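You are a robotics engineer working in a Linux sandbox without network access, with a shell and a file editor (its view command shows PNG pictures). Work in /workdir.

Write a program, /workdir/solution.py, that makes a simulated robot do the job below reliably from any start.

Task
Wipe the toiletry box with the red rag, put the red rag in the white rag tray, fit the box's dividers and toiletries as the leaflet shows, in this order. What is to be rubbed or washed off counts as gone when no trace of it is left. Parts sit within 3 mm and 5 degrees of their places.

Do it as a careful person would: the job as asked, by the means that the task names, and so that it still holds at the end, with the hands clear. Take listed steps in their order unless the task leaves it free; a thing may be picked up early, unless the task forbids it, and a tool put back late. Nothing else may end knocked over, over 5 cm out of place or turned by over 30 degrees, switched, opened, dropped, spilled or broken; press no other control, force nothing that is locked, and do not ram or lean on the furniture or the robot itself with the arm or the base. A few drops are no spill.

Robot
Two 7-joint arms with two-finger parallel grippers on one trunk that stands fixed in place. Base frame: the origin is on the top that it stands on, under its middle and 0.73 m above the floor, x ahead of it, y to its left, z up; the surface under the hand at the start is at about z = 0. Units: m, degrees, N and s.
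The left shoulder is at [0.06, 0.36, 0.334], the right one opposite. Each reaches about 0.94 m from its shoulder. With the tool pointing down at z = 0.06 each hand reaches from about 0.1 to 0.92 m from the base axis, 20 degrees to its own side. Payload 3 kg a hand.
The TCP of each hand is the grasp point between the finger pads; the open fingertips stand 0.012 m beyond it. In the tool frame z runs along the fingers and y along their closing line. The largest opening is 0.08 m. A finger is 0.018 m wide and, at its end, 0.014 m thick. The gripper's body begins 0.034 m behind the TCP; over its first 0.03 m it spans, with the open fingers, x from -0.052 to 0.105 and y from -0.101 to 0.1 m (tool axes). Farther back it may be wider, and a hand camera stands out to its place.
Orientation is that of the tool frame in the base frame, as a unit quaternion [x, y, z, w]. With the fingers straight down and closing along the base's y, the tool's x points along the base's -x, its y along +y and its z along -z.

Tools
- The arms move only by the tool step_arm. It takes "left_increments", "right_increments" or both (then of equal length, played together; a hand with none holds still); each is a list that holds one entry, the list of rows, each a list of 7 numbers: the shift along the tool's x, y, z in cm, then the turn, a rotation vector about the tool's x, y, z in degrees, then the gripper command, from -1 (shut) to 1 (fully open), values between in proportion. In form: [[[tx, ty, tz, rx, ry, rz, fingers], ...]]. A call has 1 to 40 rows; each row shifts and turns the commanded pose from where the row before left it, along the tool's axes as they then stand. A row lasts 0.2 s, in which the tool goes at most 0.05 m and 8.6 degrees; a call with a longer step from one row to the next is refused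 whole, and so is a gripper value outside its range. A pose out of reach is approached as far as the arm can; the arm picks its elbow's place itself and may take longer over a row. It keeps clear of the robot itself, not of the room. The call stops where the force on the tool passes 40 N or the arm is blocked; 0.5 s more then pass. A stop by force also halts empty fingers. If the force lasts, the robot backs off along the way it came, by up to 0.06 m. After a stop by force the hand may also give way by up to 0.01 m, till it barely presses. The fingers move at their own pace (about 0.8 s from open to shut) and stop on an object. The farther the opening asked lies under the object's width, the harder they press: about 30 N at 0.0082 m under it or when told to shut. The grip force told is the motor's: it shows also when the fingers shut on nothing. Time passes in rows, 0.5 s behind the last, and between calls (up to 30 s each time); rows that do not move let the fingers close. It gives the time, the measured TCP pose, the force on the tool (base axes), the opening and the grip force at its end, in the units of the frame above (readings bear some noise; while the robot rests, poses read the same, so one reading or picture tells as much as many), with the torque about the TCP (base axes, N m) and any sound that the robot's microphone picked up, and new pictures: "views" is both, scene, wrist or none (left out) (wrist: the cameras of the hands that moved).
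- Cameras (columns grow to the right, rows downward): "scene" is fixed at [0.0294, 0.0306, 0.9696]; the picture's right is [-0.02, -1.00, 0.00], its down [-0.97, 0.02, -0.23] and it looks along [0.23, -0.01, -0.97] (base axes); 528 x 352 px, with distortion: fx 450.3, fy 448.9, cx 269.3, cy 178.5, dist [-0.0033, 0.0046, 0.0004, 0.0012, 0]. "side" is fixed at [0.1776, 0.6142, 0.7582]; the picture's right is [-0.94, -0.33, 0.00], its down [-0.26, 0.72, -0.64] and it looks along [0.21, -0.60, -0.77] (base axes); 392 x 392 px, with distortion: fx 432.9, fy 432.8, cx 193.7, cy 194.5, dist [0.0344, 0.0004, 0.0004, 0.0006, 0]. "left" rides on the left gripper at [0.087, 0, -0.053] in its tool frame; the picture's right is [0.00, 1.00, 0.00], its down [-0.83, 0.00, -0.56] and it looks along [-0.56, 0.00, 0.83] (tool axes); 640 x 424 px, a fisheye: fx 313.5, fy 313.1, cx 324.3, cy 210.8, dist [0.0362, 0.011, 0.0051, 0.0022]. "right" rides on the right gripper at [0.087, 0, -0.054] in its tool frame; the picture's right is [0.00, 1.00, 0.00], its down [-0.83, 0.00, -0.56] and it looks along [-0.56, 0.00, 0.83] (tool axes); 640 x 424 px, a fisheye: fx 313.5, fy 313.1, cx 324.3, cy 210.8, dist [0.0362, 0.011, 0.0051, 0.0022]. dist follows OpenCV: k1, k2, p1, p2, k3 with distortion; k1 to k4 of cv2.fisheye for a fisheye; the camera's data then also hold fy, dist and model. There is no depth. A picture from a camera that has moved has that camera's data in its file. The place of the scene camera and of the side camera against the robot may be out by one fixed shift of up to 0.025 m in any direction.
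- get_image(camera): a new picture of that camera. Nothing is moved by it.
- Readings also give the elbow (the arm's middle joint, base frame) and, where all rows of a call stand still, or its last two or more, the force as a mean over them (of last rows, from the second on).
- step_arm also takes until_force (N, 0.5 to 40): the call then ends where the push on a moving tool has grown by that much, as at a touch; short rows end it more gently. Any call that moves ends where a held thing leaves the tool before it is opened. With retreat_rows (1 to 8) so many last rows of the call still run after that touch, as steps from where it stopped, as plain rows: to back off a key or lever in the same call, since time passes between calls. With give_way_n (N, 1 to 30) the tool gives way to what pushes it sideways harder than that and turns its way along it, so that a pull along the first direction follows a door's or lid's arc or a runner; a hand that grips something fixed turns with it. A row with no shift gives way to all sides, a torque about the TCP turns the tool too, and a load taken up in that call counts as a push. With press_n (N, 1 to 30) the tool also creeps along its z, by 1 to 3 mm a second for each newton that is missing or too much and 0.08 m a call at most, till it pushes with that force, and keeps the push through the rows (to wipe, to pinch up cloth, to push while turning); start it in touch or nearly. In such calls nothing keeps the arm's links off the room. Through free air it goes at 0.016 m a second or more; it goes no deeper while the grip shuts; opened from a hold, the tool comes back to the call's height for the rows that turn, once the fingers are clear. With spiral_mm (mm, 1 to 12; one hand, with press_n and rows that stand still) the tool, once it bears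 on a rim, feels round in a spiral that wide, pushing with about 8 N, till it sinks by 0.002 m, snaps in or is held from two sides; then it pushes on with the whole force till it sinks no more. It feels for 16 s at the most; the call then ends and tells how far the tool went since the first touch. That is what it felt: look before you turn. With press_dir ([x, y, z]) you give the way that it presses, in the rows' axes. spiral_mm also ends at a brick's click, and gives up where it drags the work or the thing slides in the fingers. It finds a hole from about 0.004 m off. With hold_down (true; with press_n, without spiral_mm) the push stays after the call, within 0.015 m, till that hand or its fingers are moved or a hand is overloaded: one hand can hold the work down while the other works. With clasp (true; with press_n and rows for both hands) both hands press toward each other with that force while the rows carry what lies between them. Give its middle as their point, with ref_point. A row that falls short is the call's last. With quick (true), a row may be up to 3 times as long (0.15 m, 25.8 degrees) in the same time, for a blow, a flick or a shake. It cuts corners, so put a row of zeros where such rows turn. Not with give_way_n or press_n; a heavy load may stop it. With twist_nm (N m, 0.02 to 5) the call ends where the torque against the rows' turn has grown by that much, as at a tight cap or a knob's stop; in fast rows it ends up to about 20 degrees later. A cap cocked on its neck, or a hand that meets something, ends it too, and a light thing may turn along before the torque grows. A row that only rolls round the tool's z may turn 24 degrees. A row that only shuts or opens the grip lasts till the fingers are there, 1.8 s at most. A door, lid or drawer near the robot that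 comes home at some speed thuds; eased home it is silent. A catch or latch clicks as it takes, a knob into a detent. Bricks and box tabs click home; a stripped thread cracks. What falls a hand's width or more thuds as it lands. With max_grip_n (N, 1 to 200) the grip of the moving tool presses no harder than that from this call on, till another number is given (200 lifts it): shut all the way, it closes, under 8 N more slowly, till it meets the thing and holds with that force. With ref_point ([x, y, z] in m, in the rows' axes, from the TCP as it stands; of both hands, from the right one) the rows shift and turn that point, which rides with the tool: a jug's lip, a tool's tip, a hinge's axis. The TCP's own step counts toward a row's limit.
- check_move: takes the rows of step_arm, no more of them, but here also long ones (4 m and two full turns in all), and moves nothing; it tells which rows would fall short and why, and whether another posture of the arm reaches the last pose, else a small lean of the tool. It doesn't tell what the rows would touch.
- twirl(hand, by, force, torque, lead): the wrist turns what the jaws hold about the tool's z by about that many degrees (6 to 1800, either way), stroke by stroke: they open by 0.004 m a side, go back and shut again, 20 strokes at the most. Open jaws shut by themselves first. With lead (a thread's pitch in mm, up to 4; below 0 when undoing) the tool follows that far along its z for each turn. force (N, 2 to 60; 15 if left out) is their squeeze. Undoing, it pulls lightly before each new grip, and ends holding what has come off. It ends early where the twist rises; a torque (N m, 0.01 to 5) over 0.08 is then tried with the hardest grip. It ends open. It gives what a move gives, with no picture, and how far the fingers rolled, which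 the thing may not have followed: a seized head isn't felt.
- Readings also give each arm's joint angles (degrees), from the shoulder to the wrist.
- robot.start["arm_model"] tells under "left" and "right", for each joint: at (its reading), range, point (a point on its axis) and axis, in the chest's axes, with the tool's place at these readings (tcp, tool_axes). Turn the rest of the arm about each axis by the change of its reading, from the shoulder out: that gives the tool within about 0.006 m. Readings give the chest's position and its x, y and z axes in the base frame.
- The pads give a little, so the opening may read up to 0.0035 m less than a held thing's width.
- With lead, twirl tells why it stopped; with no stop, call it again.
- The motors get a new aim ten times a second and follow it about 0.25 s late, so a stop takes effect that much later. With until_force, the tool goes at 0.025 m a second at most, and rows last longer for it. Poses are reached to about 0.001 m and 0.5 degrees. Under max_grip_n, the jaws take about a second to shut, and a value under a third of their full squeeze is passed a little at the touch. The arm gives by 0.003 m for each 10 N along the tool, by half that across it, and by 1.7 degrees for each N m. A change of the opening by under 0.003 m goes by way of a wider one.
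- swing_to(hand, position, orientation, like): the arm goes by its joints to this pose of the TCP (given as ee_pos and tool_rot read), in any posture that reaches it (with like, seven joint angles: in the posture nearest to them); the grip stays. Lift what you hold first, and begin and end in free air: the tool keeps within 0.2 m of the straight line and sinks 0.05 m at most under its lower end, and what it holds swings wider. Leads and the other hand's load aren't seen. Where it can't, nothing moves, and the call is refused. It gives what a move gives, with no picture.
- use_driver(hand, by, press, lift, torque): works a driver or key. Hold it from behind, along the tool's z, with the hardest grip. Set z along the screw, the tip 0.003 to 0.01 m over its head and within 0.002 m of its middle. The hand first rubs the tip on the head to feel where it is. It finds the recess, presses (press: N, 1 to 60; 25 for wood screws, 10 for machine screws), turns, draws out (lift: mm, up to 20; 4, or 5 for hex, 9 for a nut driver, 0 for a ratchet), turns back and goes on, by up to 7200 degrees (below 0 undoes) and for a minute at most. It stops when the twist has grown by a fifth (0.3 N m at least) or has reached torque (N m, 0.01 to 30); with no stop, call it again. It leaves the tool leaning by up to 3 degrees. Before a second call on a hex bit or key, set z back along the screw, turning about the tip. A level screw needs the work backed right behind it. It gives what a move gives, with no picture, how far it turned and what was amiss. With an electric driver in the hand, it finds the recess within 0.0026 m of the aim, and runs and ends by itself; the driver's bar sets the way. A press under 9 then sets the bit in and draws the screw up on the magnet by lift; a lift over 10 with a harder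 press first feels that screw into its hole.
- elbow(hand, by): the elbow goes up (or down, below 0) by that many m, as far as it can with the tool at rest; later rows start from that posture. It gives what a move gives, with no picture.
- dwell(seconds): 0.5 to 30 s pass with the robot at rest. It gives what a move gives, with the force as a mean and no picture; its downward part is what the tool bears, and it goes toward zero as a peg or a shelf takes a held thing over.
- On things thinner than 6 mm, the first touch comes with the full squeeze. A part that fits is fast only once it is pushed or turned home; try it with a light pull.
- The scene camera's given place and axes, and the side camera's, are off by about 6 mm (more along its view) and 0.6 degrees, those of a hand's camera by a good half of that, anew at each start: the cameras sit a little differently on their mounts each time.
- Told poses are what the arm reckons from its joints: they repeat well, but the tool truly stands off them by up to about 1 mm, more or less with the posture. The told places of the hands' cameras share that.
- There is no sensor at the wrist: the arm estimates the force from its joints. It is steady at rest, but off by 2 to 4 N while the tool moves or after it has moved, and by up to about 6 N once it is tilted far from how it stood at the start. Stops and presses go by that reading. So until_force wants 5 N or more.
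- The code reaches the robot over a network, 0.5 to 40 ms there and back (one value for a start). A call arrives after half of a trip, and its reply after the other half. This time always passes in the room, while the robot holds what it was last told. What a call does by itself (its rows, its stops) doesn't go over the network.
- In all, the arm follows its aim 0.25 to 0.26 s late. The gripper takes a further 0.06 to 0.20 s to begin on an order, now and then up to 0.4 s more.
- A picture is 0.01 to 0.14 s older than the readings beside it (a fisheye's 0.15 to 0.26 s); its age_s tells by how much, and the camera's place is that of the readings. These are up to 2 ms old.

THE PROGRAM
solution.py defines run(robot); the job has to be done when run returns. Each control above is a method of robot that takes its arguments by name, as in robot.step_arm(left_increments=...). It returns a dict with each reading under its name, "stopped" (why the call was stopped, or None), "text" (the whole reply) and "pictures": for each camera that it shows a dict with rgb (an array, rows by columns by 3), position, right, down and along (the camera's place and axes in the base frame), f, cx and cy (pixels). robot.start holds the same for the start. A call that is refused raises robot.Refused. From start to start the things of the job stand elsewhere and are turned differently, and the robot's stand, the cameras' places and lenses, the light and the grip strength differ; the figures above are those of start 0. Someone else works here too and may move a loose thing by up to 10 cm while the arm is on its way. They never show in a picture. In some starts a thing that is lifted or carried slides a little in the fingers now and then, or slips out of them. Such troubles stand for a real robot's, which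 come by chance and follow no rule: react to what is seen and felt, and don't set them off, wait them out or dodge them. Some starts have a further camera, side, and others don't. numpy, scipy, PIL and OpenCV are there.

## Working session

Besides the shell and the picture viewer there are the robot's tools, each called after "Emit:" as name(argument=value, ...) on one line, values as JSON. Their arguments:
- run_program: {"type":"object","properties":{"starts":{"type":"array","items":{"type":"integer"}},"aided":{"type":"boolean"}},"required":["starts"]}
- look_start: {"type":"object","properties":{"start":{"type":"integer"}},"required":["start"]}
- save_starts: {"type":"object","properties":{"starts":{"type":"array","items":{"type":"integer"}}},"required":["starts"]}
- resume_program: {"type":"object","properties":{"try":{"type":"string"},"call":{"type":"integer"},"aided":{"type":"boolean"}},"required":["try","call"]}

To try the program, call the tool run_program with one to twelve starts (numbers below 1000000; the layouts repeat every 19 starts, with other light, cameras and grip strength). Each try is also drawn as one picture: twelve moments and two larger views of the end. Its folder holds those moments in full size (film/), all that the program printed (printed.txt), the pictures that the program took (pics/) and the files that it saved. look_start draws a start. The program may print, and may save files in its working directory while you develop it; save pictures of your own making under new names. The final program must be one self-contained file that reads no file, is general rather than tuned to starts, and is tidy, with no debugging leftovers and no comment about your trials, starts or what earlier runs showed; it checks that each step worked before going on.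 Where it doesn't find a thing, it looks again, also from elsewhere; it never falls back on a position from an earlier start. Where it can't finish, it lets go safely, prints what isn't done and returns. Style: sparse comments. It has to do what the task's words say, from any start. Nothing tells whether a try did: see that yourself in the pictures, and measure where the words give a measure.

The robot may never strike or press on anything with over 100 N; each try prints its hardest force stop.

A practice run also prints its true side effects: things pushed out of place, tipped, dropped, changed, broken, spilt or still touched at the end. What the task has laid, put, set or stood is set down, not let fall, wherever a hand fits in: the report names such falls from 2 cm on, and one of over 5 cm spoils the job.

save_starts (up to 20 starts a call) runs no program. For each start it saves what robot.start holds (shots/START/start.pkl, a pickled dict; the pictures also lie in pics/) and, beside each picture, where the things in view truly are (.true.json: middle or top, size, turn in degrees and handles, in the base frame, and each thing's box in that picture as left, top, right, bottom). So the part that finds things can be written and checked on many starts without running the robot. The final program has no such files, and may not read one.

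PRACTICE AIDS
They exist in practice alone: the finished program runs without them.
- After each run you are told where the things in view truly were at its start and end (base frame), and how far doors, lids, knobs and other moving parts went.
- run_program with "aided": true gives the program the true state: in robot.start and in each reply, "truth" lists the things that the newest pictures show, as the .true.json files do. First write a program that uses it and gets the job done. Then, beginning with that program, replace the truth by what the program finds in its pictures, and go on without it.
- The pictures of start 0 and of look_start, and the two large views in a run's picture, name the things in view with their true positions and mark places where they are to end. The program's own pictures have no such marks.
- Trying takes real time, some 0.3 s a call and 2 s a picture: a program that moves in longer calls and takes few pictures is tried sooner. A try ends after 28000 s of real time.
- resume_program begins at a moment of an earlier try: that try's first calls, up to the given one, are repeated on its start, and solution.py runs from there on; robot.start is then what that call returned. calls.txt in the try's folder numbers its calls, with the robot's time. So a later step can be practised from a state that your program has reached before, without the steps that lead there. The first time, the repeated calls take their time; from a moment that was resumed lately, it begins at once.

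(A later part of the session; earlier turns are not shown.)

```bash
cd /workdir; cat src/d_shot.py src/e_things.py
```

```text
def ramp(value, low, high):
    return np.clip((value - low) / (high - low), 0, 1)


# Mixes of red, green and blue in which a thing stands out bright; 'any' is for edges of either sense.
CHANNELS = {'grey': [0.45, 0.4, 0.15], 'any': [0.4, 0.35, 0.25], 'white': [0.2, 0, 0.8], 'orange': [1, 0, -1],
            'green': [-1, 2, -1], 'pink': [0.8, -2, 1.2]}

# From 0 to 1, given log(red / green), log(blue / green) and the brightness against the table's.
LIKENESS = {
    'table': lambda r, b, v: (abs(r + b + 0.19) < 0.09) & (abs(r - b + 0.02) < 0.13) & (v > 0.25),
    'plywood': lambda r, b, v: ramp(v, 0.75, 1.4) * ramp(r - b, 0.12, 0.22) * ramp(r - b, 0.6, 0.45),
    'shaded plywood': lambda r, b, v: ramp(v, 0.5, 0.9) * ramp(r - b, 0.12, 0.22) * ramp(r - b, 0.6, 0.45),
    'white': lambda r, b, v: ramp(v, 0.7, 1.2) * ramp(np.hypot(r, b), 0.12, 0.07),
    'orange': lambda r, b, v: ramp(r - b, 0.38, 0.6) * ramp(b, -0.1, -0.2) * ramp(v, 0.3, 0.5),
    'green': lambda r, b, v: ramp(r + b, -0.3, -0.5) * ramp(r, -0.1, -0.2),
    'pink': lambda r, b, v: ramp(b, 0.03, 0.08) * ramp(r, 0.03, 0.08) * ramp(r - b, 0.3, 0.2),
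    'red': lambda r, b, v: ramp(r, 0.07, 0.12) * ramp(abs(b + 0.035) - 0.1 * r, 0.065, 0.035) * ramp(v, 0.25, 0.4),
}


class Shot:
    """A hand camera's picture, white-balanced on the table."""

    def __init__(self, picture, arm):
        self.arm, self.pose, self.channels = arm, arm.pose, {}
        self.lens = picture['dist']
        self.focal = np.array([picture['f'], picture['fy']])
        self.centre = np.array([picture['cx'], picture['cy']])
        # Reckoned from the TCP, so that what is seen agrees with where the fingers go.
        self.told_origin = arm.position + arm.rotation @ CAMERA
        frame = np.array([picture['right'], picture['down'], picture['along']]).T
        self.told_frame = Rotation.from_matrix(frame).as_matrix()
        self.place()
        self.tcp, self.tool = arm.position, arm.rotation
        self.size = np.array(picture['rgb'].shape[1::-1])
        self.open = self.unblocked(arm.width)
        self.balance(picture['rgb'].astype(np.float32))

    def place(self, nudge=np.zeros(6)):
        mount = self.arm.mount
        self.origin = self.told_origin + self.told_frame @ mount[:3] + nudge[:3]
        self.frame = (Rotation.from_rotvec(nudge[3:]).as_matrix() @ self.told_frame
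                      @ Rotation.from_rotvec(mount[3:]).as_matrix())

    def bend(self, angle):
        k, a2 = self.lens, angle * angle
        return 1 + a2 * (k[0] + a2 * (k[1] + a2 * (k[2] + a2 * k[3])))

    def project(self, points):
        local = (points - self.origin) @ self.frame
        radius = np.hypot(local[..., 0], local[..., 1]) + 1e-12
        angle = np.arctan2(radius, local[..., 2])
        return local[..., :2] * (angle * self.bend(angle) / radius)[..., None] * self.focal + self.centre

    def rays(self, pixels):
        flat = (pixels - self.centre) / self.focal
        angle = radius = np.linalg.norm(flat, axis=-1, keepdims=True) + 1e-12
        for _ in range(8):
            angle = radius / self.bend(angle)
        return np.concatenate([flat / radius * np.sin(angle), np.cos(angle)], -1) @ self.frame.T

    def on_level(self, pixels, height):
        rays = self.rays(pixels)
        return self.origin + rays * ((height - self.origin[2]) / np.minimum(rays[..., 2], -1e-3))[..., None]

    def pick(self, image, pixels, mode=cv2.INTER_LINEAR):
        flat = np.clip(pixels.reshape(-1, 2), -99, 2000).astype(np.float32)
        padded = np.vstack([flat, np.zeros((-len(flat) % 1024, 2), np.float32)]).reshape(-1, 1024, 2)
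        values = cv2.remap(np.asarray(image, np.float32), padded, None, mode)
        return values.reshape(-1, *image.shape[2:])[:len(flat)].reshape(*pixels.shape[:-1], *image.shape[2:])

    def sample(self, image, points):
        return self.pick(image, self.project(points))

    def sees(self, points):
        return self.sample(self.open, points) > 0.99

    def outline(self, points, grow=0):
        mask = np.zeros(self.size[::-1], np.uint8)
        hull = cv2.convexHull(np.int32(np.clip(self.project(points), -3000, 3000)))
        cv2.fillConvexPoly(mask, hull, 1)
        if grow:
            cv2.polylines(mask, [hull], True, 1, 2 * grow)
        return mask > 0

    def without(self, things):
        """The same picture with these things blanked out."""
        shot = copy(self)
        for thing in things:
            for block in thing.blocks:
                shot.open = shot.open & ~self.outline(thing.world(list(product(*zip(*block)))), 3)
        return shot

    def unblocked(self, width):
        free = np.zeros(self.size[::-1], bool)
        free[3:-3, 3:-3] = True
        fingers = finger_points(width)
        for side in (fingers[fingers[:, 1] > 0], fingers[fingers[:, 1] < 0]):
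            for part in (side[side[:, 2] > -0.015], side[side[:, 2] < -0.007]):
                free &= ~self.outline(self.tcp + part @ self.tool.T, 7)
        columns, rows = np.meshgrid(np.arange(self.size[0]), np.arange(self.size[1]))
        u, v = (columns - self.centre[0]) / self.focal[0], (rows - self.centre[1]) / self.focal[1]
        return free & (v < 0.6 - 0.17 * u * u) & (np.hypot(u, v) < 1.14)

    def balance(self, rgb):
        smooth = cv2.GaussianBlur(rgb, (0, 0), 1.2) + 4
        pixels = np.stack(np.meshgrid(np.arange(0, self.size[0], 4), np.arange(0, self.size[1], 4)), -1).reshape(-1, 2)
        ground = self.on_level(pixels, 0)
        colours = smooth[pixels[:, 1], pixels[:, 0]]
        tint = np.log(colours[:, ::2] / colours[:, 1:2])
        table = (self.open[pixels[:, 1], pixels[:, 0]] & (abs(ground[:, 0] - 0.25) < 0.3) & (abs(ground[:, 1]) < 0.6)
                 & (tint.sum(1) < -0.11) & (tint.min(1) > -0.3) & (tint.max(1) < 0.05) & (colours[:, 1] > 35))
        if table.sum() > 200:
            self.arm.table_colour = np.median(colours[table], 0)
        gain = np.float32([90, 100, 92] / self.arm.table_colour)
        self.rgb, smooth = rgb * gain, smooth * gain
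        self.light = smooth[..., 1] / 100
        self.red, self.blue = np.log(smooth[..., 0] / smooth[..., 1]), np.log(smooth[..., 2] / smooth[..., 1])

    def channel(self, name):
        if name not in self.channels:
            self.channels[name] = cv2.GaussianBlur(self.rgb @ np.float32(CHANNELS[name]), (0, 0), 0.6)
        return self.channels[name]

    def likeness(self, name):
        return np.float32(LIKENESS[name](self.red, self.blue, self.light))


def line(a, b, count):
    return np.array(a, float) + np.outer((np.arange(count) + 0.5) / count, np.subtract(b, a))


def ring(radius, count=24):
    a = np.linspace(0, 2 * np.pi, count, endpoint=False)
    return radius * np.stack([np.cos(a), np.sin(a), 0 * a], -1)


def frame_of(half_x, half_y, pitch=0.003):
    return shell([-half_x, -half_y], [half_x, half_y], pitch)


def edge(a, b, inward, count, channel='grey'):
    """Samples of a straight edge: points, tangents, ways to the bright side, channel."""
    return line(a, b, count), np.tile(unit(np.subtract(b, a)), (count, 1)), np.tile(inward, (count, 1)), channel


def cylinder_outline(eye, radius, low, high, channel, ends=(True, True)):
    out = ring(1, 36)
    facing = out @ eye > radius
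    edges = []
    for wanted, height, arc in zip(ends, (low, high), (facing == (eye[2] > low), facing != (eye[2] > high))):
        if wanted:
            edges.append((out[arc] * radius + Z * height, np.cross(Z, out[arc]), -out[arc], channel))
    away = np.hypot(*eye[:2])
    if away > 2 * radius:
        for side in (-1, 1):
            n = turn(side * np.degrees(np.arccos(radius / away))) @ [*eye[:2] / away, 0]
            edges.append(edge(n * radius + Z * low, n * radius + Z * high, -n, int((high - low) / 0.0025), channel))
    return edges


def border(eye, radius, height, inward, channel):
    """The near half of a line that runs round a cylinder."""
    out = ring(1, 36)
    out = out[out @ unit(eye * [1, 1, 0]) > 0.35]
    return out * radius + Z * height, np.cross(Z, out), np.tile(inward, (len(out), 1)), channel


def block_outline(eye, low, high, channel, margin=0.003):
    ends, edges = np.array([low, high]), []
    for along, a, b in ((0, 1, 2), (1, 2, 0), (2, 0, 1)):
        for i, j in product((0, 1), repeat=2):
            corner, inward = np.zeros(3), np.zeros(3)
            corner[[a, b]], inward[[a, b]] = (ends[i, a], ends[j, b]), (1 - 2 * i, 1 - 2 * j)
            facing = (eye - corner) * inward < 0
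            first, last = (corner + np.eye(3)[along] * (ends[k, along] + margin * (1 - 2 * k)) for k in (0, 1))
            if facing[a] != facing[b]:
                edges.append(edge(first, last, unit(inward), int(2.4 * np.sqrt(1000 * (last - first).max())), channel))
    return edges


def hoops(radius, *heights):
    return np.vstack([ring(radius, 6) + Z * height for height in heights])


def column(half, low, high):
    return [-half, -half, low], [half, half, high]


# The pose is the hand's, in the frame of the thing.
Grip = namedtuple('Grip', 'pose width merit')


class Thing:
    """A rigid thing with its origin under its middle.

    Blocks are (low corner, high corner); holds are (twist, height, offset toward the camera, width, merit).
    """
    PITCHES, PITCH_COST = (0, 10, -10, 20, -20, 32, 44, 58, 72), 0.08
    # How far it may come to hang lower if it slides in the fingers.
    SAG = 0.035
    is_round = in_holder = False
    foot = drop = 0.0
    yaws = [0]
    least_score = 0.5
    symmetry = 15
    # Turns about its middle that its colours do not tell apart.
    lookalikes = [np.eye(3)]

    def __init__(self, name):
        self.name, self.position, self.rotation = name, None, np.eye(3)

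    def put(self, position, yaw=0.0):
        self.position, self.rotation = np.array(position, float), turn(yaw)

    @property
    def place(self):
        return self.position, self.rotation

    @property
    def yaw(self):
        return heading(self.rotation[:, 0])

    @property
    def upright(self):
        return bool(self.rotation[2, 2] > 0.995)

    @property
    def middle(self):
        return Z * self.blocks[-1][1][2] / 2

    @property
    def top(self):
        return self.world(self.surface)[:, 2].max()

    @cached_property
    def surface(self):
        if self.is_round:
            return np.vstack([tube(high[0], low[2], high[2], 0.01) for low, high in self.blocks])
        return np.vstack([shell(low, high, 0.01) for low, high in self.blocks])

    def world(self, points):
        return self.position + np.asarray(points) @ self.rotation.T

    def local(self, points):
        return (points - self.position) @ self.rotation

    def prisms(self):
        if not self.upright:
            centre, (a, b), yaw = cv2.minAreaRect(np.float32(self.world(self.surface)[:, :2]))
            return [prism(centre, yaw, a / 2, b / 2, self.top)]
        parts = []
        for low, high in np.array(self.blocks):
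            half, top = (high - low) / 2, self.position[2] + high[2]
            size = (0, 0, top, half[0]) if self.is_round else (half[0], half[1], top)
            parts.append(prism(self.world((low + high) / 2), self.yaw, *size))
        return parts

    def with_room(self, grips):
        """Those of the grips that keep the hand's body off the thing."""
        return [g for g in grips if solid_gap((self.surface - g.pose[:3]) @ axes(g.pose), HAND_PARTS).min() > 0.001]

    @cached_property
    def grips(self):
        """The ways to take it where it stands."""
        own = [prism([0, 0], 0, *((0, 0, high[2], high[0]) if self.is_round else high)) for _, high in self.blocks]
        grips = [Grip(pose_at(turn(twist) @ [-offset, 0, height], twist, pitch), width,
                      merit - self.PITCH_COST * abs(pitch - 8) - 0.6 * max(pitch - 44, 0))
                 for twist, height, offset, width, merit in self.holds for pitch in self.PITCHES]
        return [g for g in grips if distance(carried(g.pose, HAND_BODY), own).min() > 0.0015]

    @cached_property
    def odd_grips(self):
        """The ways to take it from any side."""
        return self.with_room([Grip(pose_at(Z * height, 0, pitch), self.width, -60 * abs(height - 0.55 * self.height))
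                               for height in np.linspace(0.014, self.holds[0][1], 6)
                               for pitch in np.outer((1, -1), (10, 25, 40, 48, 65, 90, 110, 132)).flat])

    def fallen_grips(self):
        return self.odd_grips

    def marks(self, eye):
        """Spots that tell one end from the other: bright ones, dark ones, their channel and their surface's normal."""
        return []

    def turned(self, poses):
        """The poses, each in all the turns about the upright axis that leave the thing's shape the same."""
        return np.stack([moved(poses, OWN_FRAME, (0 * Z, turn(k))) for k in range(0, 360, self.symmetry)], 1)

    def hides(self, points, eye):
        blocks, start = np.array(self.blocks), self.local(points)[:, None]
        ray = self.local(eye) - start
        ray = np.where(abs(ray) < 1e-9, 1e-9, ray)
        a, b = (blocks[:, 0] + 2e-4 - start) / ray, (blocks[:, 1] - 2e-4 - start) / ray
        enter, leave = np.minimum(a, b).max(-1), np.maximum(a, b).min(-1)
        return ((enter < leave) & (leave > 0) & (enter < 1)).any(1)


class Box(Thing):
    """x runs along the box and +y points at its tall wall."""
    L, W, INNER_L, INNER_W, SLOT_END = 0.115, 0.075, 0.103, 0.063, 0.066
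    FLOOR, RIM, TALL, SLOT_X, SLOT_HALF = 0.006, 0.05, 0.08, 0.03435, 0.0036
    blocks = [([-L, -W, 0], [L, -INNER_W, RIM]), ([-L, INNER_W, 0], [L, W, RIM]), ([-L, SLOT_END, 0], [L, W, TALL]),
              ([-L, -W, 0], [-INNER_L, W, RIM]), ([INNER_L, -W, 0], [L, W, RIM])]
    yaws = range(0, 360, 3)
    symmetry = 360
    least_score = 0.35

    def pattern(self):
        low_rim = frame_of(0.109, 0.069)
        beside = np.vstack([frame_of(0.123, 0.083), frame_of(0.095, 0.055)])
        return [('plywood', self.RIM, low_rim[low_rim[:, 1] < 0.055], 0.7),
                ('plywood', self.RIM, beside[beside[:, 1] < 0.04], -0.6),
                ('plywood', self.TALL, line([-0.113, 0.0705], [0.113, 0.0705], 70), 0.3),
                ('plywood', self.TALL, line([-0.113, 0.083], [0.113, 0.083], 70), -0.2)]

    def edges(self, eye, fine):
        L, W, l, w, wall, rim, tall = self.L, self.W, self.INNER_L, self.INNER_W, self.SLOT_END, self.RIM, self.TALL
        floor, slot, half = self.FLOOR, self.SLOT_X, self.SLOT_HALF
        edges = [edge([-L, -W, rim], [L, -W, rim], Y, 36), edge([-L, W, tall], [L, W, tall], -Y, 30),
                 edge([-L, wall, tall], [L, wall, tall], Y, 30)]
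        edges += [edge([s * L, -W, rim], [s * L, w, rim], -s * X, 24) for s in (-1, 1)]
        for a, b in ((0.003 - l, -slot - 0.006), (0.006 - slot, slot - 0.006), (slot + 0.006, l - 0.003)):
            edges.append(edge([a, -w, rim], [b, -w, rim], -Y, 8))
            if fine:
                edges.append(edge([a, wall, rim], [b, wall, rim], -Y, 6))
                edges += [edge([a, s * w, floor], [b, s * w, floor], -s * Y, 4) for s in (-1, 1)]
        for s, t in ((-1, -1), (-1, 1), (1, -1), (1, 1)):
            edges.append(edge([s * l, t * 0.006, rim], [s * l, t * 0.06, rim], s * X, 8))
            if fine:
                edges.append(edge([s * l, t * 0.007, floor], [s * l, t * 0.06, floor], -s * X, 4))
                if t * (eye[1] - t * half) > -0.004:
                    edges.append(edge([s * l, t * half, floor + 0.004], [s * l, t * half, rim - 0.003], t * Y, 5))
                for u in (-1, 1):
                    x = t * slot + u * half
                    if u * (eye[0] - x) > -0.004:
                        edges.append(edge([x, s * w, floor + 0.004], [x, s * w, rim - 0.003], u * X, 5))
        return edges


class Divider(Thing):
    HEIGHT, HALF = 0.044, 0.003
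    in_holder, foot = True, 0.008
    yaws = range(0, 180, 3)
    least_score = 0.3
    symmetry = 180
    width, height = 2 * HALF, HEIGHT
    PITCHES, PITCH_COST, SAG = Thing.PITCHES[:7], 0.3, 0.07
    lookalikes = [np.eye(3), about(X, 180)]
    holds = [(0, height, offset, 0.006, merit - 400 * abs(offset))
             for height, merit in ((0.029, 0), (0.033, -4), (0.038, -14), (0.042, -25))
             for offset in (0, 0.014, -0.014, 0.03, -0.03)]

    def __init__(self, name, length):
        super().__init__(name)
        self.reach, self.is_short, self.tries = length / 2, length < 0.17, 0
        self.drop = 0.0 if self.is_short else 0.01
        self.blocks = [([-self.reach, -self.HALF, 0], [self.reach, self.HALF, self.HEIGHT])]
        self.notches = [(0, 0.033)] if self.is_short else [(-Box.SLOT_X, 0.011), (Box.SLOT_X, 0.011)]

    @property
    def stations(self):
        return np.linspace(-1, 1, 9) * (self.reach - 0.011)

    @cached_property
    def odd_grips(self):
        grips = [Grip(pose_at([x, 0, height], 0, pitch), self.width, -150 * abs(x))
                 for x, height, pitch in product(self.stations, (0.012, 0.032), (0, 25, -25, 45, 135, 180, 205))]
        grips += [Grip(pose_at([x, side * 0.004, self.HEIGHT / 2], 0, 0, -90 * side), self.HEIGHT, 0)
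                  for x, side in product(self.stations, (-1, 1))]
        return self.with_room(grips)

    def fallen_grips(self):
        """If it lies fairly flat, it can be taken by its long edges with the very fingertips."""
        grips = []
        for x in self.stations if abs(self.rotation[2, 1]) > 0.8 else []:
            section = self.world([[x, y, z] for y in (-self.HALF, self.HALF) for z in (0, self.HEIGHT)])
            for twist, pitch, under in product((0, 180), (0, 20, -20), (0.005, -0.0007)):
                pose = pose_at(section.mean(0), self.yaw + twist, pitch)
                pose[2] = section[:, 2].min() - under + tip_depth(pose)
                grips.append(Grip(moved(pose, self.place, OWN_FRAME), self.HEIGHT, 400 * under - 0.3 * abs(pitch)))
        return self.odd_grips + self.with_room(grips)

    def colours(self):
        def face(half_x, half_z, pitch):
            return np.insert(frame_of(self.reach + half_x, half_z, pitch), 1, 0, 1) + self.middle

        return [[(name, face(-0.006, 0.015, 0.018), 1), (name, face(0.007, 0.03, 0.02), -0.7),
                 (name, face(0.012, 0.01, 1), -0.3)] for name in ('plywood', 'shaded plywood')]

    def outline(self, eye):
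        if abs(self.rotation[2, 2]) < 0.96:
            return block_outline(eye, *self.blocks[0], 'any')
        r, h, z = self.reach, self.HALF, self.HEIGHT * (self.rotation[2, 2] > 0)
        return [e for s in (-1, 1) for e in (edge([0.002 - r, s * h, z], [r - 0.002, s * h, z], -s * Y, 32),
                                             edge([s * r, -h / 2, z], [s * r, h / 2, z], -s * X, 6))]

    def marks(self, eye):
        side, marks = np.sign(eye[1]), []
        for x, z in self.notches:
            end = np.sign(z - self.HEIGHT / 2)
            face = line([x, side * self.HALF, z - 0.008], [x, side * self.HALF, z + 0.008], 8)
            mouth = line([x, -0.002, z + 0.011 * end], [x, 0.002, z + 0.011 * end], 8)
            marks += [(np.vstack([notch + 0.008 * X, notch - 0.008 * X]), notch, 'grey', normal)
                      for notch, normal in ((face, side * Y), (mouth, end * Z))]
        return marks

    def pattern(self):
        def strip(a, b, y=0.0):
            return line([a, y], [b, y], int((b - a) / 0.002))

        top, r = self.foot + self.HEIGHT, self.reach
        return [('plywood', top, strip(-r, r), 0.6),
                ('plywood', top, np.vstack([strip(-r, 0.02 - r), strip(r - 0.02, r)]), 0.4),
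                ('plywood', top, np.vstack([strip(-r, r, 0.01), strip(-r, r, -0.01)]), -0.7),
                ('plywood', top, np.vstack([strip(-r - 0.025, -r - 0.004), strip(r + 0.004, r + 0.025)]), -0.8)]

    def edges(self, eye, fine):
        r, h, top = self.reach, self.HALF, self.HEIGHT
        # From close by, the hand's shadow can make it darker than what lies behind it.
        close = eye[2] < top + 0.14
        sense, edges = 'any' if close else 'grey', []
        for s in (-1, 1):
            edges += [edge([s * 0.006, t * h, top], [s * (r - 0.002), t * h, top], -t * Y, 16, sense) for t in (-1, 1)]
            edges.append(edge([s * r, -h / 2, top], [s * r, h / 2, top], -s * X, 4, sense))
            if self.is_short and (close or fine) and s * eye[0] > -0.02:
                edges.append(edge([s * 0.0036, -h / 2, top], [s * 0.0036, h / 2, top], s * X, 3))
            if close and s * eye[0] > r + 0.008 and abs(eye[1]) < h:
                edges += [edge([s * r, t * h, 0.002], [s * r, t * h, top - 0.002], -t * Y, 6, sense) for t in (-1, 1)]
                edges.append(edge([s * r, -h / 2, 0], [s * r, h / 2, 0], Z, 4, sense))
        return edges


class Balm(Thing):
    is_round, width, height = True, 0.046, 0.068
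    blocks = [column(0.023, 0, 0.068)]
    holds = [(0, 0.0605, 0, 0.046, 0), (0, 0.064, 0, 0.046, -1.5)]
    lookalikes = [np.eye(3), about(X, 180)]

    def pattern(self):
        disc = np.vstack([ring(0.018), ring(0.01, 12)])
        return [('orange', 0.068, disc, 0.6), ('orange', 0.048, disc, 0.4), ('orange', 0.068, ring(0.031), -0.5)]

    def edges(self, eye, fine):
        return (cylinder_outline(eye, 0.0227, 0.054, 0.0665, 'orange', (False, True))
                + cylinder_outline(eye, 0.0221, 0.0438, 0.047, 'orange', (True, False)))

    def colours(self):
        return [[('orange', hoops(0.013, 0.05, 0.062), 0.8), ('orange', hoops(0.013, 0.004), 0.3),
                 ('orange', hoops(0.008, 0.025), -0.3), ('orange', hoops(0.035, 0.056), -0.3),
                 ('orange', hoops(0.008, -0.012, 0.08), -0.3)]]

    def marks(self, eye):
        near = unit(eye * [1, 1, 0])
        arc = 0.0222 * turn(np.arange(-40, 41, 10)) @ near
        return [(arc + Z * 0.05, arc + Z * 0.018, 'orange', near)]

    def outline(self, eye):
        return [*cylinder_outline(eye, 0.0227, 0.05, 0.0665, 'orange', (False, True)),
                *cylinder_outline(eye, 0.0221, 0.001, 0.0095, 'orange', (True, False)),
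                *cylinder_outline(eye, 0.0222, 0.013, 0.04, 'grey', (False, False)),
                border(eye, 0.0222, 0.0438, Z, 'orange'), border(eye, 0.0222, 0.01, -Z, 'orange')]


class Lotion(Thing):
    is_round, width, height = True, 0.038, 0.11
    blocks = [column(0.019, 0, 0.086), column(0.011, 0.086, 0.11)]
    holds = [(0, 0.078, 0, 0.038, 0), (0, 0.081, 0, 0.038, -1.5), (0, 0.104, 0, 0.022, -12)]

    def pattern(self):
        return [('green', 0.074, ring(0.0155), 0.65), ('white', 0.11, ring(0.006, 12), 0.35),
                ('green', 0.074, ring(0.03), -0.3)]

    def edges(self, eye, fine):
        return (cylinder_outline(eye, 0.0107, 0.0915, 0.109, 'white')
                + cylinder_outline(eye, 0.0185, 0.059, 0.08, 'green'))

    def colours(self):
        return [[('green', hoops(0.01, 0.066, 0.08), 0.6), ('green', hoops(0.01, 0.007), 0.35),
                 ('white', hoops(0.008, 0.028, 0.044), 0.15), ('white', hoops(0.003, 0.102), 0.15),
                 ('green', hoops(0.03, 0.007, 0.072), -0.3), ('green', hoops(0.006, -0.012, 0.036, 0.106), -0.4)]]

    def outline(self, eye):
        return [*cylinder_outline(eye, 0.0107, 0.094, 0.109, 'white', (False, True)),
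                *cylinder_outline(eye, 0.0185, 0.059, 0.08, 'green', (False, False)),
                *cylinder_outline(eye, 0.0187, 0.018, 0.054, 'white', (False, False)),
                *cylinder_outline(eye, 0.0182, 0.0005, 0.0145, 'green', (True, False)),
                border(eye, 0.0187, 0.0575, -Z, 'white'), border(eye, 0.0187, 0.0155, Z, 'white')]


class Toner(Thing):
    width, height = 0.035, 0.138
    blocks = [column(0.0175, 0, 0.1045), column(0.0105, 0.1045, 0.118), column(0.0077, 0.118, 0.138)]
    holds = [(0, 0.088, -0.003, 0.035, 0), (0, 0.1055, 0, 0.035, -5),
             *((twist, 0.088, 0, 0.035, -22) for twist in (-28, -15, 15, 28)),
             *((twist, 0.1195, 0, 0.021, -10) for twist in range(0, 90, 15))]
    yaws = range(0, 90, 15)
    symmetry = 90
    lookalikes = [turn(0), turn(30), turn(60)]

    def pattern(self):
        return [('pink', 0.1, frame_of(0.014, 0.014), 0.45), ('pink', 0.06, frame_of(0.015, 0.015), 0.3),
                ('white', 0.136, ring(0.004, 8), 0.25), ('pink', 0.1, frame_of(0.023, 0.023), -0.3)]

    def edges(self, eye, fine):
        half, top = 0.0171, 0.102
        edges = cylinder_outline(eye, 0.0072, 0.125, 0.1375, 'white', (False, True))
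        for n in ring(1, 4):
            t = np.cross(Z, n)
            if (n @ eye > half) != (eye[2] > top):
                edges.append(edge(n * half - t * 0.013 + Z * top, n * half + t * 0.013 + Z * top, -n, 10, 'pink'))
            if (n @ eye > half) != (t @ eye > half):
                corner = (n + t) * 0.01635
                edges.append(edge(corner + Z * 0.045, corner + Z * 0.098, -unit(n + t), 10, 'pink'))
        return edges

    def colours(self):
        return [[('pink', hoops(0.01, 0.008, 0.038, 0.066, 0.096), 0.9), ('white', hoops(0.003, 0.113, 0.13), 0.25),
                 ('pink', hoops(0.032, 0.02, 0.085), -0.3), ('pink', hoops(0.006, -0.013, 0.122), -0.3)]]

    def outline(self, eye):
        return (block_outline(eye, *column(0.0166, 0.0008, 0.1035), 'pink', 0.004)
                + cylinder_outline(eye, 0.0072, 0.125, 0.1375, 'white', (False, True)))


class Tray(Thing):
    L, W, RIM = 0.09, 0.07, 0.025
    blocks = [([-L, -W, 0], [L, W, 0.004]), ([-L, -W, 0], [L, 0.006 - W, RIM]), ([-L, W - 0.006, 0], [L, W, RIM]),
              ([-L, -W, 0], [0.006 - L, W, RIM]), ([L - 0.006, -W, 0], [L, W, RIM])]
    yaws = range(0, 180, 3)
    symmetry = 180
    least_score = 0.45

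    def pattern(self):
        return [('white', 0.022, frame_of(0.083, 0.063), 0.6), ('white', 0.01, frame_of(0.07, 0.05), 0.1),
                ('white', 0.022, frame_of(0.098, 0.078), -0.3), ('table', 0.022, frame_of(0.098, 0.078), 0.3)]

    def edges(self, eye, fine):
        x, y, z = self.L, self.W, self.RIM
        return [e for s in (-1, 1) for e in (edge([-0.07, s * y, z], [0.07, s * y, z], -s * Y, 16, 'white'),
                                             edge([s * x, -0.05, z], [s * x, 0.05, z], -s * X, 12, 'white'))]
```

```bash
cd /workdir; cat src/f_find.py src/g_scene.py
```

```text
class Grid:
    def __init__(self, low, high, pitch):
        self.pitch = pitch
        lines = [np.arange(a, b, pitch) for a, b in zip(low, high)]
        self.points = np.stack([*np.meshgrid(*lines, indexing='ij'), np.zeros([len(v) for v in lines])], -1)

    def view(self, shots, likeness, heights):
        """The mean likeness of one level plane or several, over the pictures that show each spot."""
        total, count = 0, 0.05
        for shot in shots:
            pixels = shot.project(self.points + Z * np.array(heights)[..., None, None, None])
            seen = shot.pick(shot.open, pixels)
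            total, count = total + seen * shot.pick(shot.likeness(likeness), pixels), count + seen
        return np.float32(total / count)

    def kernel(self, points, yaw):
        cells = points[:, :2] @ turn(yaw)[:2, :2].T / self.pitch
        half = int(abs(cells).max()) + 2
        kernel = np.zeros((2 * half + 1, 2 * half + 1), np.float32)
        base = np.floor(cells).astype(int)
        for corner in ((0, 0), (0, 1), (1, 0), (1, 1)):
            np.add.at(kernel, tuple((base + corner + half).T), (1 - abs(cells - base - corner)).prod(1))
        return kernel / len(points)


TABLE = Grid([-0.04, -0.5], [0.66, 0.6], 0.003)


def candidates(thing, shots, allowed, count=8):
    """The best places for the thing's pattern, as (score, position, yaw)."""
    pattern = thing.pattern()
    views = {key: TABLE.view(shots, *key) for key in {layer[:2] for layer in pattern}}
    scores = np.array([sum(weight * cv2.filter2D(views[likeness, height], -1, TABLE.kernel(points, yaw))
                           for likeness, height, points, weight in pattern) for yaw in thing.yaws])
    best, found = np.where(allowed, scores.max(0), -1), []
    while len(found) < count and best.max() > thing.least_score:
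        cell = np.unravel_index(best.argmax(), best.shape)
        point = TABLE.points[cell]
        found.append((best[cell], point + Z * thing.foot, thing.yaws[scores[:, cell[0], cell[1]].argmax()]))
        best[np.linalg.norm(TABLE.points - point, axis=-1) < 0.025] = -1
    return found


def tumbles(thing, layers, shots, centre, reach, count=4):
    """The best places for layers of colour in any attitude, by a random search that narrows."""
    pitch, random = 0.004, np.random.default_rng(0)
    grid = Grid(centre[:2] - reach, centre[:2] + reach, pitch)
    heights = np.arange(0, 0.15, pitch)
    volumes = {name: np.moveaxis(grid.view(shots, name, heights), 0, 2) for name in {layer[0] for layer in layers}}
    corner, rim = grid.points[0, 0], thing.surface[np.isin(thing.surface[:, 2], np.array(thing.blocks)[:, :, 2])]
    rim = rim[ConvexHull(rim).vertices] - thing.middle

    def best(middles, rotations, number):
        middles[:, 2] = np.maximum(middles[:, 2], -(rotations[:, 2] @ rim.T).min(1))
        score = -0.6 * (middles[:, 2] + (rotations[:, 2] @ rim.T).min(1))
        for name, points, weight in layers:
            cells = (middles[:, None] - corner + (points - thing.middle) @ rotations.transpose(0, 2, 1)) / pitch
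            flat = np.ravel_multi_index(np.moveaxis(np.int32(cells + 0.5), -1, 0), volumes[name].shape, 'clip')
            score += weight * volumes[name].flat[flat].mean(1)
        order = np.argsort(-score)
        # Only the best few of each neighbourhood go on.
        order = order[np.unique(np.int32(middles[order] / [0.012, 0.012, 0.02]), axis=0, return_index=True)[1]]
        order = order[np.argsort(-score[order])[:number]]
        return middles[order], rotations[order], score[order]

    def shaken(rotations, angles):
        return Rotation.from_rotvec(random.normal(size=(len(rotations), 3)) * angles, degrees=True).as_matrix() @ rotations

    seeds = corner + pitch * np.argwhere(volumes[layers[0][0]] > 0.55)
    if not len(seeds):
        return []
    n = min(300000, 200 * len(seeds))
    rotations = shaken(np.tile(about(X, 90), (n, 1, 1)), random.choice([0, 0, 10, 25, 70], (n, 1)))
    rotations = turn(random.uniform(0, 360, n)) @ rotations
    middles = random.choice(seeds, n) - rotations @ (layers[0][1].mean(0) - thing.middle)
    middles, rotations, scores = best(middles, rotations, 120)
    for scale in (1, 1, 0.7, 0.5, 0.3, 0.2):
        sizes = np.tile(np.linspace(0, scale, 120), len(middles))[:, None]
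        middles = middles.repeat(120, 0) + random.normal(size=(len(sizes), 3)) * 0.008 * sizes
        middles, rotations, scores = best(middles, shaken(rotations.repeat(120, 0), 12 * sizes), 120)
    found = []
    for middle, rotation, score in zip(middles, rotations, scores):
        if score > 0.3 and all(np.linalg.norm(middle - other[1]) > 0.025 for other in found):
            found.append((score, middle, rotation))
    return found[:count]


def marked(thing, shots, others):
    """Above zero if the thing's marks show where they should, below zero if they are missing."""
    total = weights = 0.0
    for shot in shots:
        eye = thing.local(shot.origin)
        for bright, dark, channel, normal in thing.marks(eye):
            points = thing.world(np.vstack([bright, dark]))
            if shot.sees(points).all() and not any(other.hides(points, shot.origin).any() for other in others):
                a, b = (np.median(shot.sample(shot.channel(channel), thing.world(p))) for p in (bright, dark))
                weight = max(unit(eye - dark.mean(0)) @ normal, 0) ** 2
                total, weights = total + weight * np.clip((a - b) / max(a, b, 8) - 0.15, -0.3, 0.3), weights + weight
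    return total / (weights + 0.1)


def observe(thing, shot, reach, others, tumbled=False):
    """Finds the thing's edges within so many pixels of where they should be.

    Gives the model points, the pixels, the edge normals and the number of points that should show.
    """
    eye = thing.local(shot.origin)
    parts = [e for e in (thing.outline(eye) if tumbled else thing.edges(eye, reach < 3.5)) if len(e[0])]
    model, tangent, inward = (np.vstack([e[i] for e in parts]) for i in range(3))
    channels = np.concatenate([[e[3]] * len(e[0]) for e in parts])
    points = thing.world(model)
    pixels = shot.project(points)
    along = unit(shot.project(thing.world(model + 1e-4 * tangent)) - pixels)
    normal = along[:, ::-1] * [1, -1]
    normal *= np.sign(((shot.project(thing.world(model + 1e-4 * inward)) - pixels) * normal).sum(1))[:, None]
    shown = shot.sees(points)
    for other in [*others, *([thing] if isinstance(thing, Box) else [])]:
        shown &= ~other.hides(points, shot.origin)

    steps = np.arange(-reach - 1, reach + 1.01, 0.25)
    patch = (pixels[:, None, None] + normal[:, None, None] * steps[:, None, None]
             + along[:, None, None] * np.array([[-1.5], [0], [1.5]]))
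    profile = np.zeros(patch.shape[:2])
    for name in set(channels):
        profile[channels == name] = shot.pick(shot.channel(name), patch[channels == name], cv2.INTER_CUBIC).mean(-1)
    slope, steps, rows = profile[:, 4:] - profile[:, :-4], steps[2:-2], np.arange(len(model))
    slope = np.where((channels == 'any')[:, None], abs(slope), slope)
    k = (slope * np.exp(-0.5 * (steps / reach) ** 2))[:, 1:-1].argmax(1) + 1
    for _ in range(3):
        here = slope[rows, k]
        k = np.clip(k + (slope[rows, k + 1] > here) - (slope[rows, k - 1] > here), 1, len(steps) - 2)
    before, peak, after = slope[rows, k - 1], slope[rows, k], slope[rows, k + 1]
    offset = steps[k] + 0.25 * np.clip(0.5 * (before - after) / np.minimum(before - 2 * peak + after, -1e-6), -1, 1)
    good = shown & (peak > np.maximum(2.5, 0.05 * profile[rows, k + 2])) & (abs(offset) < reach)
    # Bright things look a little larger than they are.
    return model[good], (pixels + normal * (offset[:, None] + 0.2))[good], normal[good], np.where(shown, 1, 0.35 * tumbled).sum()


def misfit(thing, shot, seen):
    model, pixels, normal, _ = seen
    return ((shot.project(thing.world(model)) - pixels) * normal).sum(1)


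def descend(residuals, x, scale):
    """Robust Gauss-Newton steps; x has a prior of zero mean and unit spread."""
    base = residuals(x)
    jac = np.stack([(residuals(x + 1e-3 * e) - base) / 1e-3 for e in np.eye(len(x))], -1)
    step = np.zeros(len(x))
    for _ in range(6):
        weight = 1 / (1 + ((base + jac @ step) / scale) ** 2) / 0.6 ** 2
        step = -np.linalg.solve(jac.T * weight @ jac + np.eye(len(x)), jac.T * weight @ base + x)
    return x + step


def spread(x=0.0, y=0.0, z=0.0, roll=0.0, pitch=0.0, yaw=0.0):
    return np.array([x, y, z, *np.radians([roll, pitch, yaw])])


def fit(thing, shots, freedom, reaches, others=(), tumbled=False):
    """Moves the thing onto its edges. Gives the share of them that agree, and their number."""
    pivot, level = thing.middle * tumbled, turn(thing.yaw)
    centre, rotation, free = thing.world(pivot), thing.rotation, np.flatnonzero(freedom)

    def residuals(x):
        change = np.zeros(6)
        change[free] = x * freedom[free]
        thing.rotation = Rotation.from_rotvec(level @ change[3:]).as_matrix() @ rotation
        thing.position = centre + level @ change[:3] - thing.rotation @ pivot
        return np.concatenate([misfit(thing, shot, s) for shot, s in zip(shots, seen)])

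    x = np.zeros(len(free))
    for reach in reaches:
        seen = [observe(thing, shot, reach, others, tumbled) for shot in shots]
        x = descend(residuals, x, reach / 4)
        errors = residuals(x)
    agree = int((abs(errors) < 0.8).sum())
    return agree / max(1, sum(s[3] for s in seen)), agree


def calibrate(box, shots, others=()):
    """Finds how the hand cameras sit on their mounts from several views of the box."""
    arms = list({shot.arm.side: shot.arm for shot in shots}.values())
    position, yaw = box.position.copy(), box.yaw
    mount, play = spread(0.003, 0.003, 0.004, 0.4, 0.4, 0.4), spread(0.0005, 0.0005, 0.0005, 0.08, 0.08, 0.08)

    def residuals(x):
        box.put(position + x[:3] * [0.02, 0.02, 0.0006], yaw + 5 * x[3])
        values = x[4:].reshape(-1, 6)
        for arm, value in zip(arms, values):
            arm.mount = value * mount
        for shot, value in zip(shots, values[len(arms):]):
            shot.place(value * play)
        return np.concatenate([misfit(box, shot, s) for shot, s in zip(shots, seen)])

    x = np.zeros(4 + 6 * (len(arms) + len(shots)))
    for shot in shots:
        shot.arm.mount = np.zeros(6)
        shot.place()
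    for reach in (10, 7, 5, 4, 2.5, 1.5, 1.5):
        seen = [observe(box, shot, reach, others) for shot in shots]
        x = descend(residuals, x, reach / 4)
        residuals(x)
    return [(abs(misfit(box, shot, s)) < 0.8).sum() / max(s[3], 1) for shot, s in zip(shots, seen)]


def centre_camera(divider, shot):
    """Corrects the camera's mount by a divider that is known to lie midway between the fingers."""
    before = divider.place
    share = fit(divider, [shot], spread(y=0.003, z=0.0004, yaw=0.5), (14, 8, 4, 2.5, 1.5))[0]
    offset = (divider.position - before[0]) @ shot.tool[:, 1]
    divider.position, divider.rotation = before
    if share > 0.4 and abs(offset) < 0.0025:
        shot.arm.mount[0] -= 0.8 * offset
        shot.place()


DUSTY_FLOOR = Grid([-0.0755, -0.0375], [0.076, 0.038], 0.001).points + Z * Box.FLOOR


def speckle(box, shot):
    """The fine pattern on the box's floor, without the wood's grain, which runs lengthwise."""
    light = np.log(shot.sample(shot.channel('any'), box.world(DUSTY_FLOOR)) + 4)
    return np.clip(ndimage.gaussian_filter(light, 0.7) - ndimage.gaussian_filter(light, (2.5, 0.7)), -0.03, 0.03)


def grain(shot):
    """Stripes, outlines and cross edges, each freed of the lighting."""
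    light, slopes = np.log(shot.channel('any') + 6), []
    for blur, order, window in (((1.5, 0.8), (0, 1), (4, 2.5)), ((1.2, 2.5), (1, 0), (12, 3))):
        slope = ndimage.gaussian_filter(light, blur, order=order)
        slopes.append(slope / (np.sqrt(ndimage.gaussian_filter(slope ** 2, window)) + 0.012))
    return np.dstack([slopes[0], abs(slopes[0]), abs(slopes[1])])


class Seat:
    """How a divider sat in the fingers when it was taken, and how its upper edge looked then."""
    DROPS = np.arange(-0.005, 0.0255, 0.001)
    PIVOTS = np.r_[-39:-12:3, -12:13, 15:40:3]

    def __init__(self, part, shot):
        self.part, self.shot, self.position, self.rotation = part, shot, part.position, part.rotation
        self.tcp, eye = part.local(shot.tcp), part.local(shot.origin)
        side = np.sign(eye[0] - self.tcp[0])
        x = eye[0] - side * np.tan(np.linspace(-0.3, 1.25, 120)) * (eye[2] - part.HEIGHT)
        grid = np.meshgrid(x[abs(x) < part.reach + 0.003], np.linspace(-0.0036, 0.0036, 25), [part.HEIGHT])
        points = np.stack(grid, -1).reshape(-1, 3)
        self.points = points[shot.project(part.world(points))[:, 1] > 3] - self.tcp
        x, y = side * self.points[:, 0], abs(self.points[:, 1] + self.tcp[1])
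        self.weights = np.stack([y < 0.0022, x > 0.014, y < 0.0018], -1)
        self.look = self.features(grain(shot), self.points)

    def features(self, image, points):
        values = self.shot.sample(image, self.position + (points + self.tcp) @ self.rotation.T)
        values = (values - (values * self.weights).sum(-2, keepdims=True) / self.weights.sum(0)) * self.weights
        return unit(values.reshape(*values.shape[:-2], -1))

    def update(self, shot):
        """Puts the divider where it now hangs, and tells whether it is still held well."""
        image, part = grain(shot), self.part

        def match(pivot, bend):
            points = self.points @ (turn(bend) @ about(Y, pivot)).T
            return self.features(image, points - Z * self.DROPS[:, None, None]) @ self.look

        scores = np.max([[match(pivot, bend) for pivot in self.PIVOTS] for bend in (-0.4, -0.2, 0, 0.2, 0.4)], 0)
        i, j = np.unravel_index(scores.argmax(), scores.shape)
        still = abs(self.DROPS) + abs(np.radians(self.PIVOTS))[:, None] * part.reach < 0.0026
        pivot, drop = (self.PIVOTS[i], self.DROPS[j]) if scores.max() > scores[still].max() + 0.02 else (0, 0)
        rotation = shot.tool @ self.shot.tool.T @ self.rotation
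        part.rotation = rotation @ about(Y, pivot)
        part.position = shot.tcp - rotation[:, 2] * drop - part.rotation @ self.tcp
        return scores.max() > 0.42 and abs(pivot) < 4 and drop < 0.0065

DEBUG = []


class Clutter:
    """How high unknown things can be, given where the bare table has been seen."""
    PITCH, LEVELS = 0.01, 29

    def __init__(self):
        self.grid = Grid([-0.1, -0.75], [0.72, 0.7], self.PITCH).points
        self.heights = (np.arange(self.LEVELS) + 0.3) * self.PITCH
        self.voxels = self.grid[:, :, None] + self.heights[:, None] * Z
        self.solid = np.ones(self.voxels.shape[:3], bool)
        self.solid[self.grid[:, 0, 0] < 0.45, :, 17:] = False
        self.solid[(self.grid[:, :, 0] < 0.155) & (abs(self.grid[:, :, 1]) < 0.5)] = False
        self.field = None

    def carve(self, shot):
        bare = cv2.erode(np.uint8(shot.likeness('table') * shot.open), np.ones((4, 4), np.uint8))
        self.solid[self.solid] = shot.sample(bare, self.voxels[self.solid]) < 0.5
        self.field = None

    def vacate(self, prisms):
        self.solid[distance(self.grid, prisms) < 0.013] = False
        self.field = None

    def shape(self):
        x = self.grid[:, :, 0]
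        ground = ndimage.binary_opening(self.solid[:, :, 0], np.ones((2, 2)))
        standing = np.cumprod(self.solid, 2).astype(bool) & ground[:, :, None]
        # Toward the wall stand leaflets, which are hollow and lean back.
        front = np.where(ground & (x > 0.45), x, 9).min(0)
        leaning = self.solid & (self.heights < (1.8 * (x - front) + 0.035)[:, :, None])
        return np.where((x > 0.45)[:, :, None], leaning, standing)

    def distance(self, points):
        if self.field is None:
            solid = np.pad(self.shape(), ((0, 0), (0, 0), (0, 6)))
            self.field = (ndimage.distance_transform_edt(~solid) - ndimage.distance_transform_edt(solid)
                          + np.where(solid, 0.5, -0.5)) * self.PITCH
        cells = (points - self.voxels[0, 0, 0]) / self.PITCH
        return ndimage.map_coordinates(self.field, np.moveaxis(cells, -1, 0), order=1, mode='nearest')


class Rag:
    name, in_holder = 'rag', False
    HANGING = tube(0.07, -0.1, -0.04, 0.03)

    def __init__(self):
        self.position = self.cells = None

    def find(self, shots):
        red = TABLE.view(shots, 'red', 0.015) > 0.35
        red = ndimage.binary_opening(ndimage.binary_fill_holes(ndimage.binary_closing(red, np.ones((6, 6)))),
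                                     np.ones((4, 4)))
        labels, count = ndimage.label(red)
        areas = ndimage.sum(red, labels, range(1, count + 1)) * TABLE.pitch ** 2
        if count == 0 or areas.max() < 0.002:
            return False
        mask = labels == areas.argmax() + 1
        self.cells, self.depth = TABLE.points[mask], ndimage.distance_transform_edt(mask)[mask] * TABLE.pitch
        self.position = self.cells.mean(0)
        return True

    def prisms(self):
        return [prism(cell, 0, 0, 0, 0.03, 0.012) for cell in self.cells[::23]]


class Scene:
    def __init__(self):
        self.box, self.tray, self.rag = Box('toiletry box'), Tray('rag tray'), Rag()
        self.long = Divider('long divider', 0.211)
        self.shorts = [Divider('first short divider', 0.131), Divider('second short divider', 0.131)]
        self.toiletries = [Balm('balm pot'), Lotion('lotion bottle'), Toner('toner bottle')]
        self.parts = [*self.shorts, self.long, *self.toiletries]
        self.clutter, self.dust, self.holder = Clutter(), None, {}
        # Where the fitted parts sit, in the box's frame.
        self.fitted = {}

    def solids(self, *skip):
        return [t for t in (self.box, self.tray, *self.parts) if t.position is not None and t not in skip]

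    def gap(self, points, skip=(), table=True):
        prisms = [*FIXTURES, *self.holder.values(), *(p for thing in self.solids(*skip) for p in thing.prisms())]
        gap = np.minimum(distance(points, prisms), self.clutter.distance(points))
        return np.minimum(gap, points[..., 2] + 0.012) if table else gap

    def clearance(self, poses, opening, skip=()):
        points = carried(poses, np.vstack([HAND_BODY, finger_points(opening)]))
        body, fingers = np.split(points[..., 2], [len(HAND_BODY)], 1)
        return np.minimum.reduce([self.gap(points, skip, False).min(1), body.min(1), 6 * fingers.min(1) + 0.009])

    def in_box(self, point):
        return bool((abs(self.box.local(point)[:2]) < [Box.L, Box.W]).all())

    def in_view(self, thing, shot):
        points = thing.world(thing.surface)
        return shot.sees(points[points[:, 2] > points[:, 2].max() - 0.02]).mean() > 0.9

    def follow_box(self):
        for part, (position, rotation) in self.fitted.items():
            part.position, part.rotation = self.box.world(position), self.box.rotation @ rotation

    def refine(self, thing, shots, error=0.006):
        """Fits the thing from where it is believed to be, and tells how well it fits."""
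        nearest = min(np.linalg.norm(shot.origin - thing.position - Z * thing.blocks[-1][1][2]) for shot in shots)
        reaches = np.maximum(np.array([1, 0.6, 0.35, 0, 0]) * min(error * 315 / nearest, 16), [4, 4, 2.5, 1.5, 1.5])
        freedom = spread(0.01, 0.01, 0.0008, yaw=0 if thing.is_round else 10)
        if not thing.upright:
            freedom[5] = 0.15
        elif thing is self.box:
            freedom = spread(0.01, 0.01, 0.0012, 0.15, 0.15, 10)
        elif isinstance(thing, Divider) and nearest < 0.14:
            freedom[0] = 0
        others = [t for t in self.solids(thing, self.tray) if not (thing in self.fitted and isinstance(t, Divider)
                                                                   and isinstance(thing, Divider))]
        share, count = fit(thing, shots, freedom, reaches, others, not thing.upright)
        return share * min(1, count / (90 if thing is self.box else 22))

    def confirm(self, thing, shots, good=0.45, error=0.006):
        """Whether the thing still stands where it is believed to; if so, its place is made more exact."""
        before = thing.place
        if self.refine(thing, shots, error) > good and np.linalg.norm(thing.position - before[0]) < error + 0.001:
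            return self.found(thing)
        thing.position, thing.rotation = before
        return False

    def locate(self, thing, shots, within=np.inf):
        """Finds a thing that stands on the table, first where it was and then all around."""
        if thing is self.rag:
            return thing.find(shots) and self.found(thing)
        if not thing.upright:
            return self.confirm(thing, shots)
        if thing.position is not None and self.confirm(thing, shots, 0.62):
            return True
        before = thing.place
        good = 0.55 if isinstance(thing, (Box, Divider)) else 0.5
        taken = [prism(t.position, t.yaw, t.L, t.W, 1) if t is self.box else p
                 for t in self.solids(thing, self.tray) for p in t.prisms()[:1]
                 if type(t) is type(thing) or (t is self.box and thing not in self.toiletries)]
        allowed = distance(TABLE.points, taken) > 0.012
        if before[0] is not None:
            allowed &= np.linalg.norm(TABLE.points - before[0], axis=-1) < within
        ranked = []
        for score, position, yaw in candidates(thing, shots, allowed):
            for start in thing.yaws if isinstance(thing, Toner) else [yaw]:
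                thing.put(position + Z * Box.FLOOR * (thing in self.toiletries and self.in_box(position)), start)
                quality = self.refine(thing, shots)
                if quality > good:
                    ranked.append((score + quality, thing.position, thing.rotation))
        thing.position, thing.rotation = max(ranked, key=lambda r: r[0])[1:] if ranked else before
        return bool(ranked) and self.found(thing)

    def guesses(self, part, shots, centre, reach):
        """Places where a part may lie or stand, going by what the pictures show besides the known things."""
        shots = [shot.without(self.solids(part, self.tray, *self.toiletries)) for shot in shots]
        places = [(score, middle - rotation @ part.middle, rotation) for layers in part.colours()
                  for score, middle, rotation in tumbles(part, layers, shots, centre, reach)]
        near = np.linalg.norm(TABLE.points - centre * [1, 1, 0], axis=-1) < reach
        for part.foot in (0.02, 0.008, 0.0) if isinstance(part, Divider) else [0.0]:
            places += [(score, position, turn(yaw)) for score, position, yaw in candidates(part, shots, near, 2)]
        return [place[1:] for place in sorted(places, key=lambda place: -place[0])]

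    def locate_fallen(self, part, shots, centre):
        """Finds a part in any attitude, from views that lie apart."""
        before, ranked, others = part.place, [], self.solids(part, self.tray)
        taken = [p for other in others if other.upright for p in other.prisms()]
        part.in_holder = False
        for (position, rotation), change in product(self.guesses(part, shots, centre, 0.22), part.lookalikes):
            part.position, part.rotation = position + rotation @ (part.middle - change @ part.middle), rotation @ change
            standing = isinstance(part, Divider) and abs(rotation[2, 2]) > 0.999
            freedom = spread(0.01, 0.01, 0.01, *[15 * (not standing)] * 2, 15)
            for reaches in ((4, 4) if standing else (9, 7, 5, 4), (4, 2.5, 1.5, 1.5)):
                share = fit(part, shots, freedom, reaches, others, True)[0]
            points = part.world(part.surface)
            lowest = points[:, 2].min()
            DEBUG.append((share, 0, marked(part, shots, others), lowest, (distance(points, taken) < -0.0015).mean(), part.world(part.middle), part.rotation))
            if share > 0.42 and -0.006 < lowest < 0.09 and (distance(points, taken) < -0.0015).mean() < 0.05:
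                ranked.append((share + marked(part, shots, others), part.position - Z * lowest * (lowest < 0.003),
                               part.rotation))
        part.position, part.rotation = max(ranked, key=lambda r: r[0])[1:] if ranked else before
        if part.upright:
            part.put(part.world(part.middle) - part.middle, part.yaw)
            part.foot = max(part.position[2], 0)
        return bool(ranked) and self.found(part)

    def found(self, thing):
        footprint = [prism(thing.position, thing.yaw, Box.L, Box.W, 1)] if thing is self.box else thing.prisms()
        if thing.in_holder:
            self.holder[thing] = prism(thing.position, thing.yaw, 0.05, 0.022, 0.02)
        self.clutter.vacate([*footprint, *self.holder.values()])
        if thing is self.box:
            self.follow_box()
        return True
```

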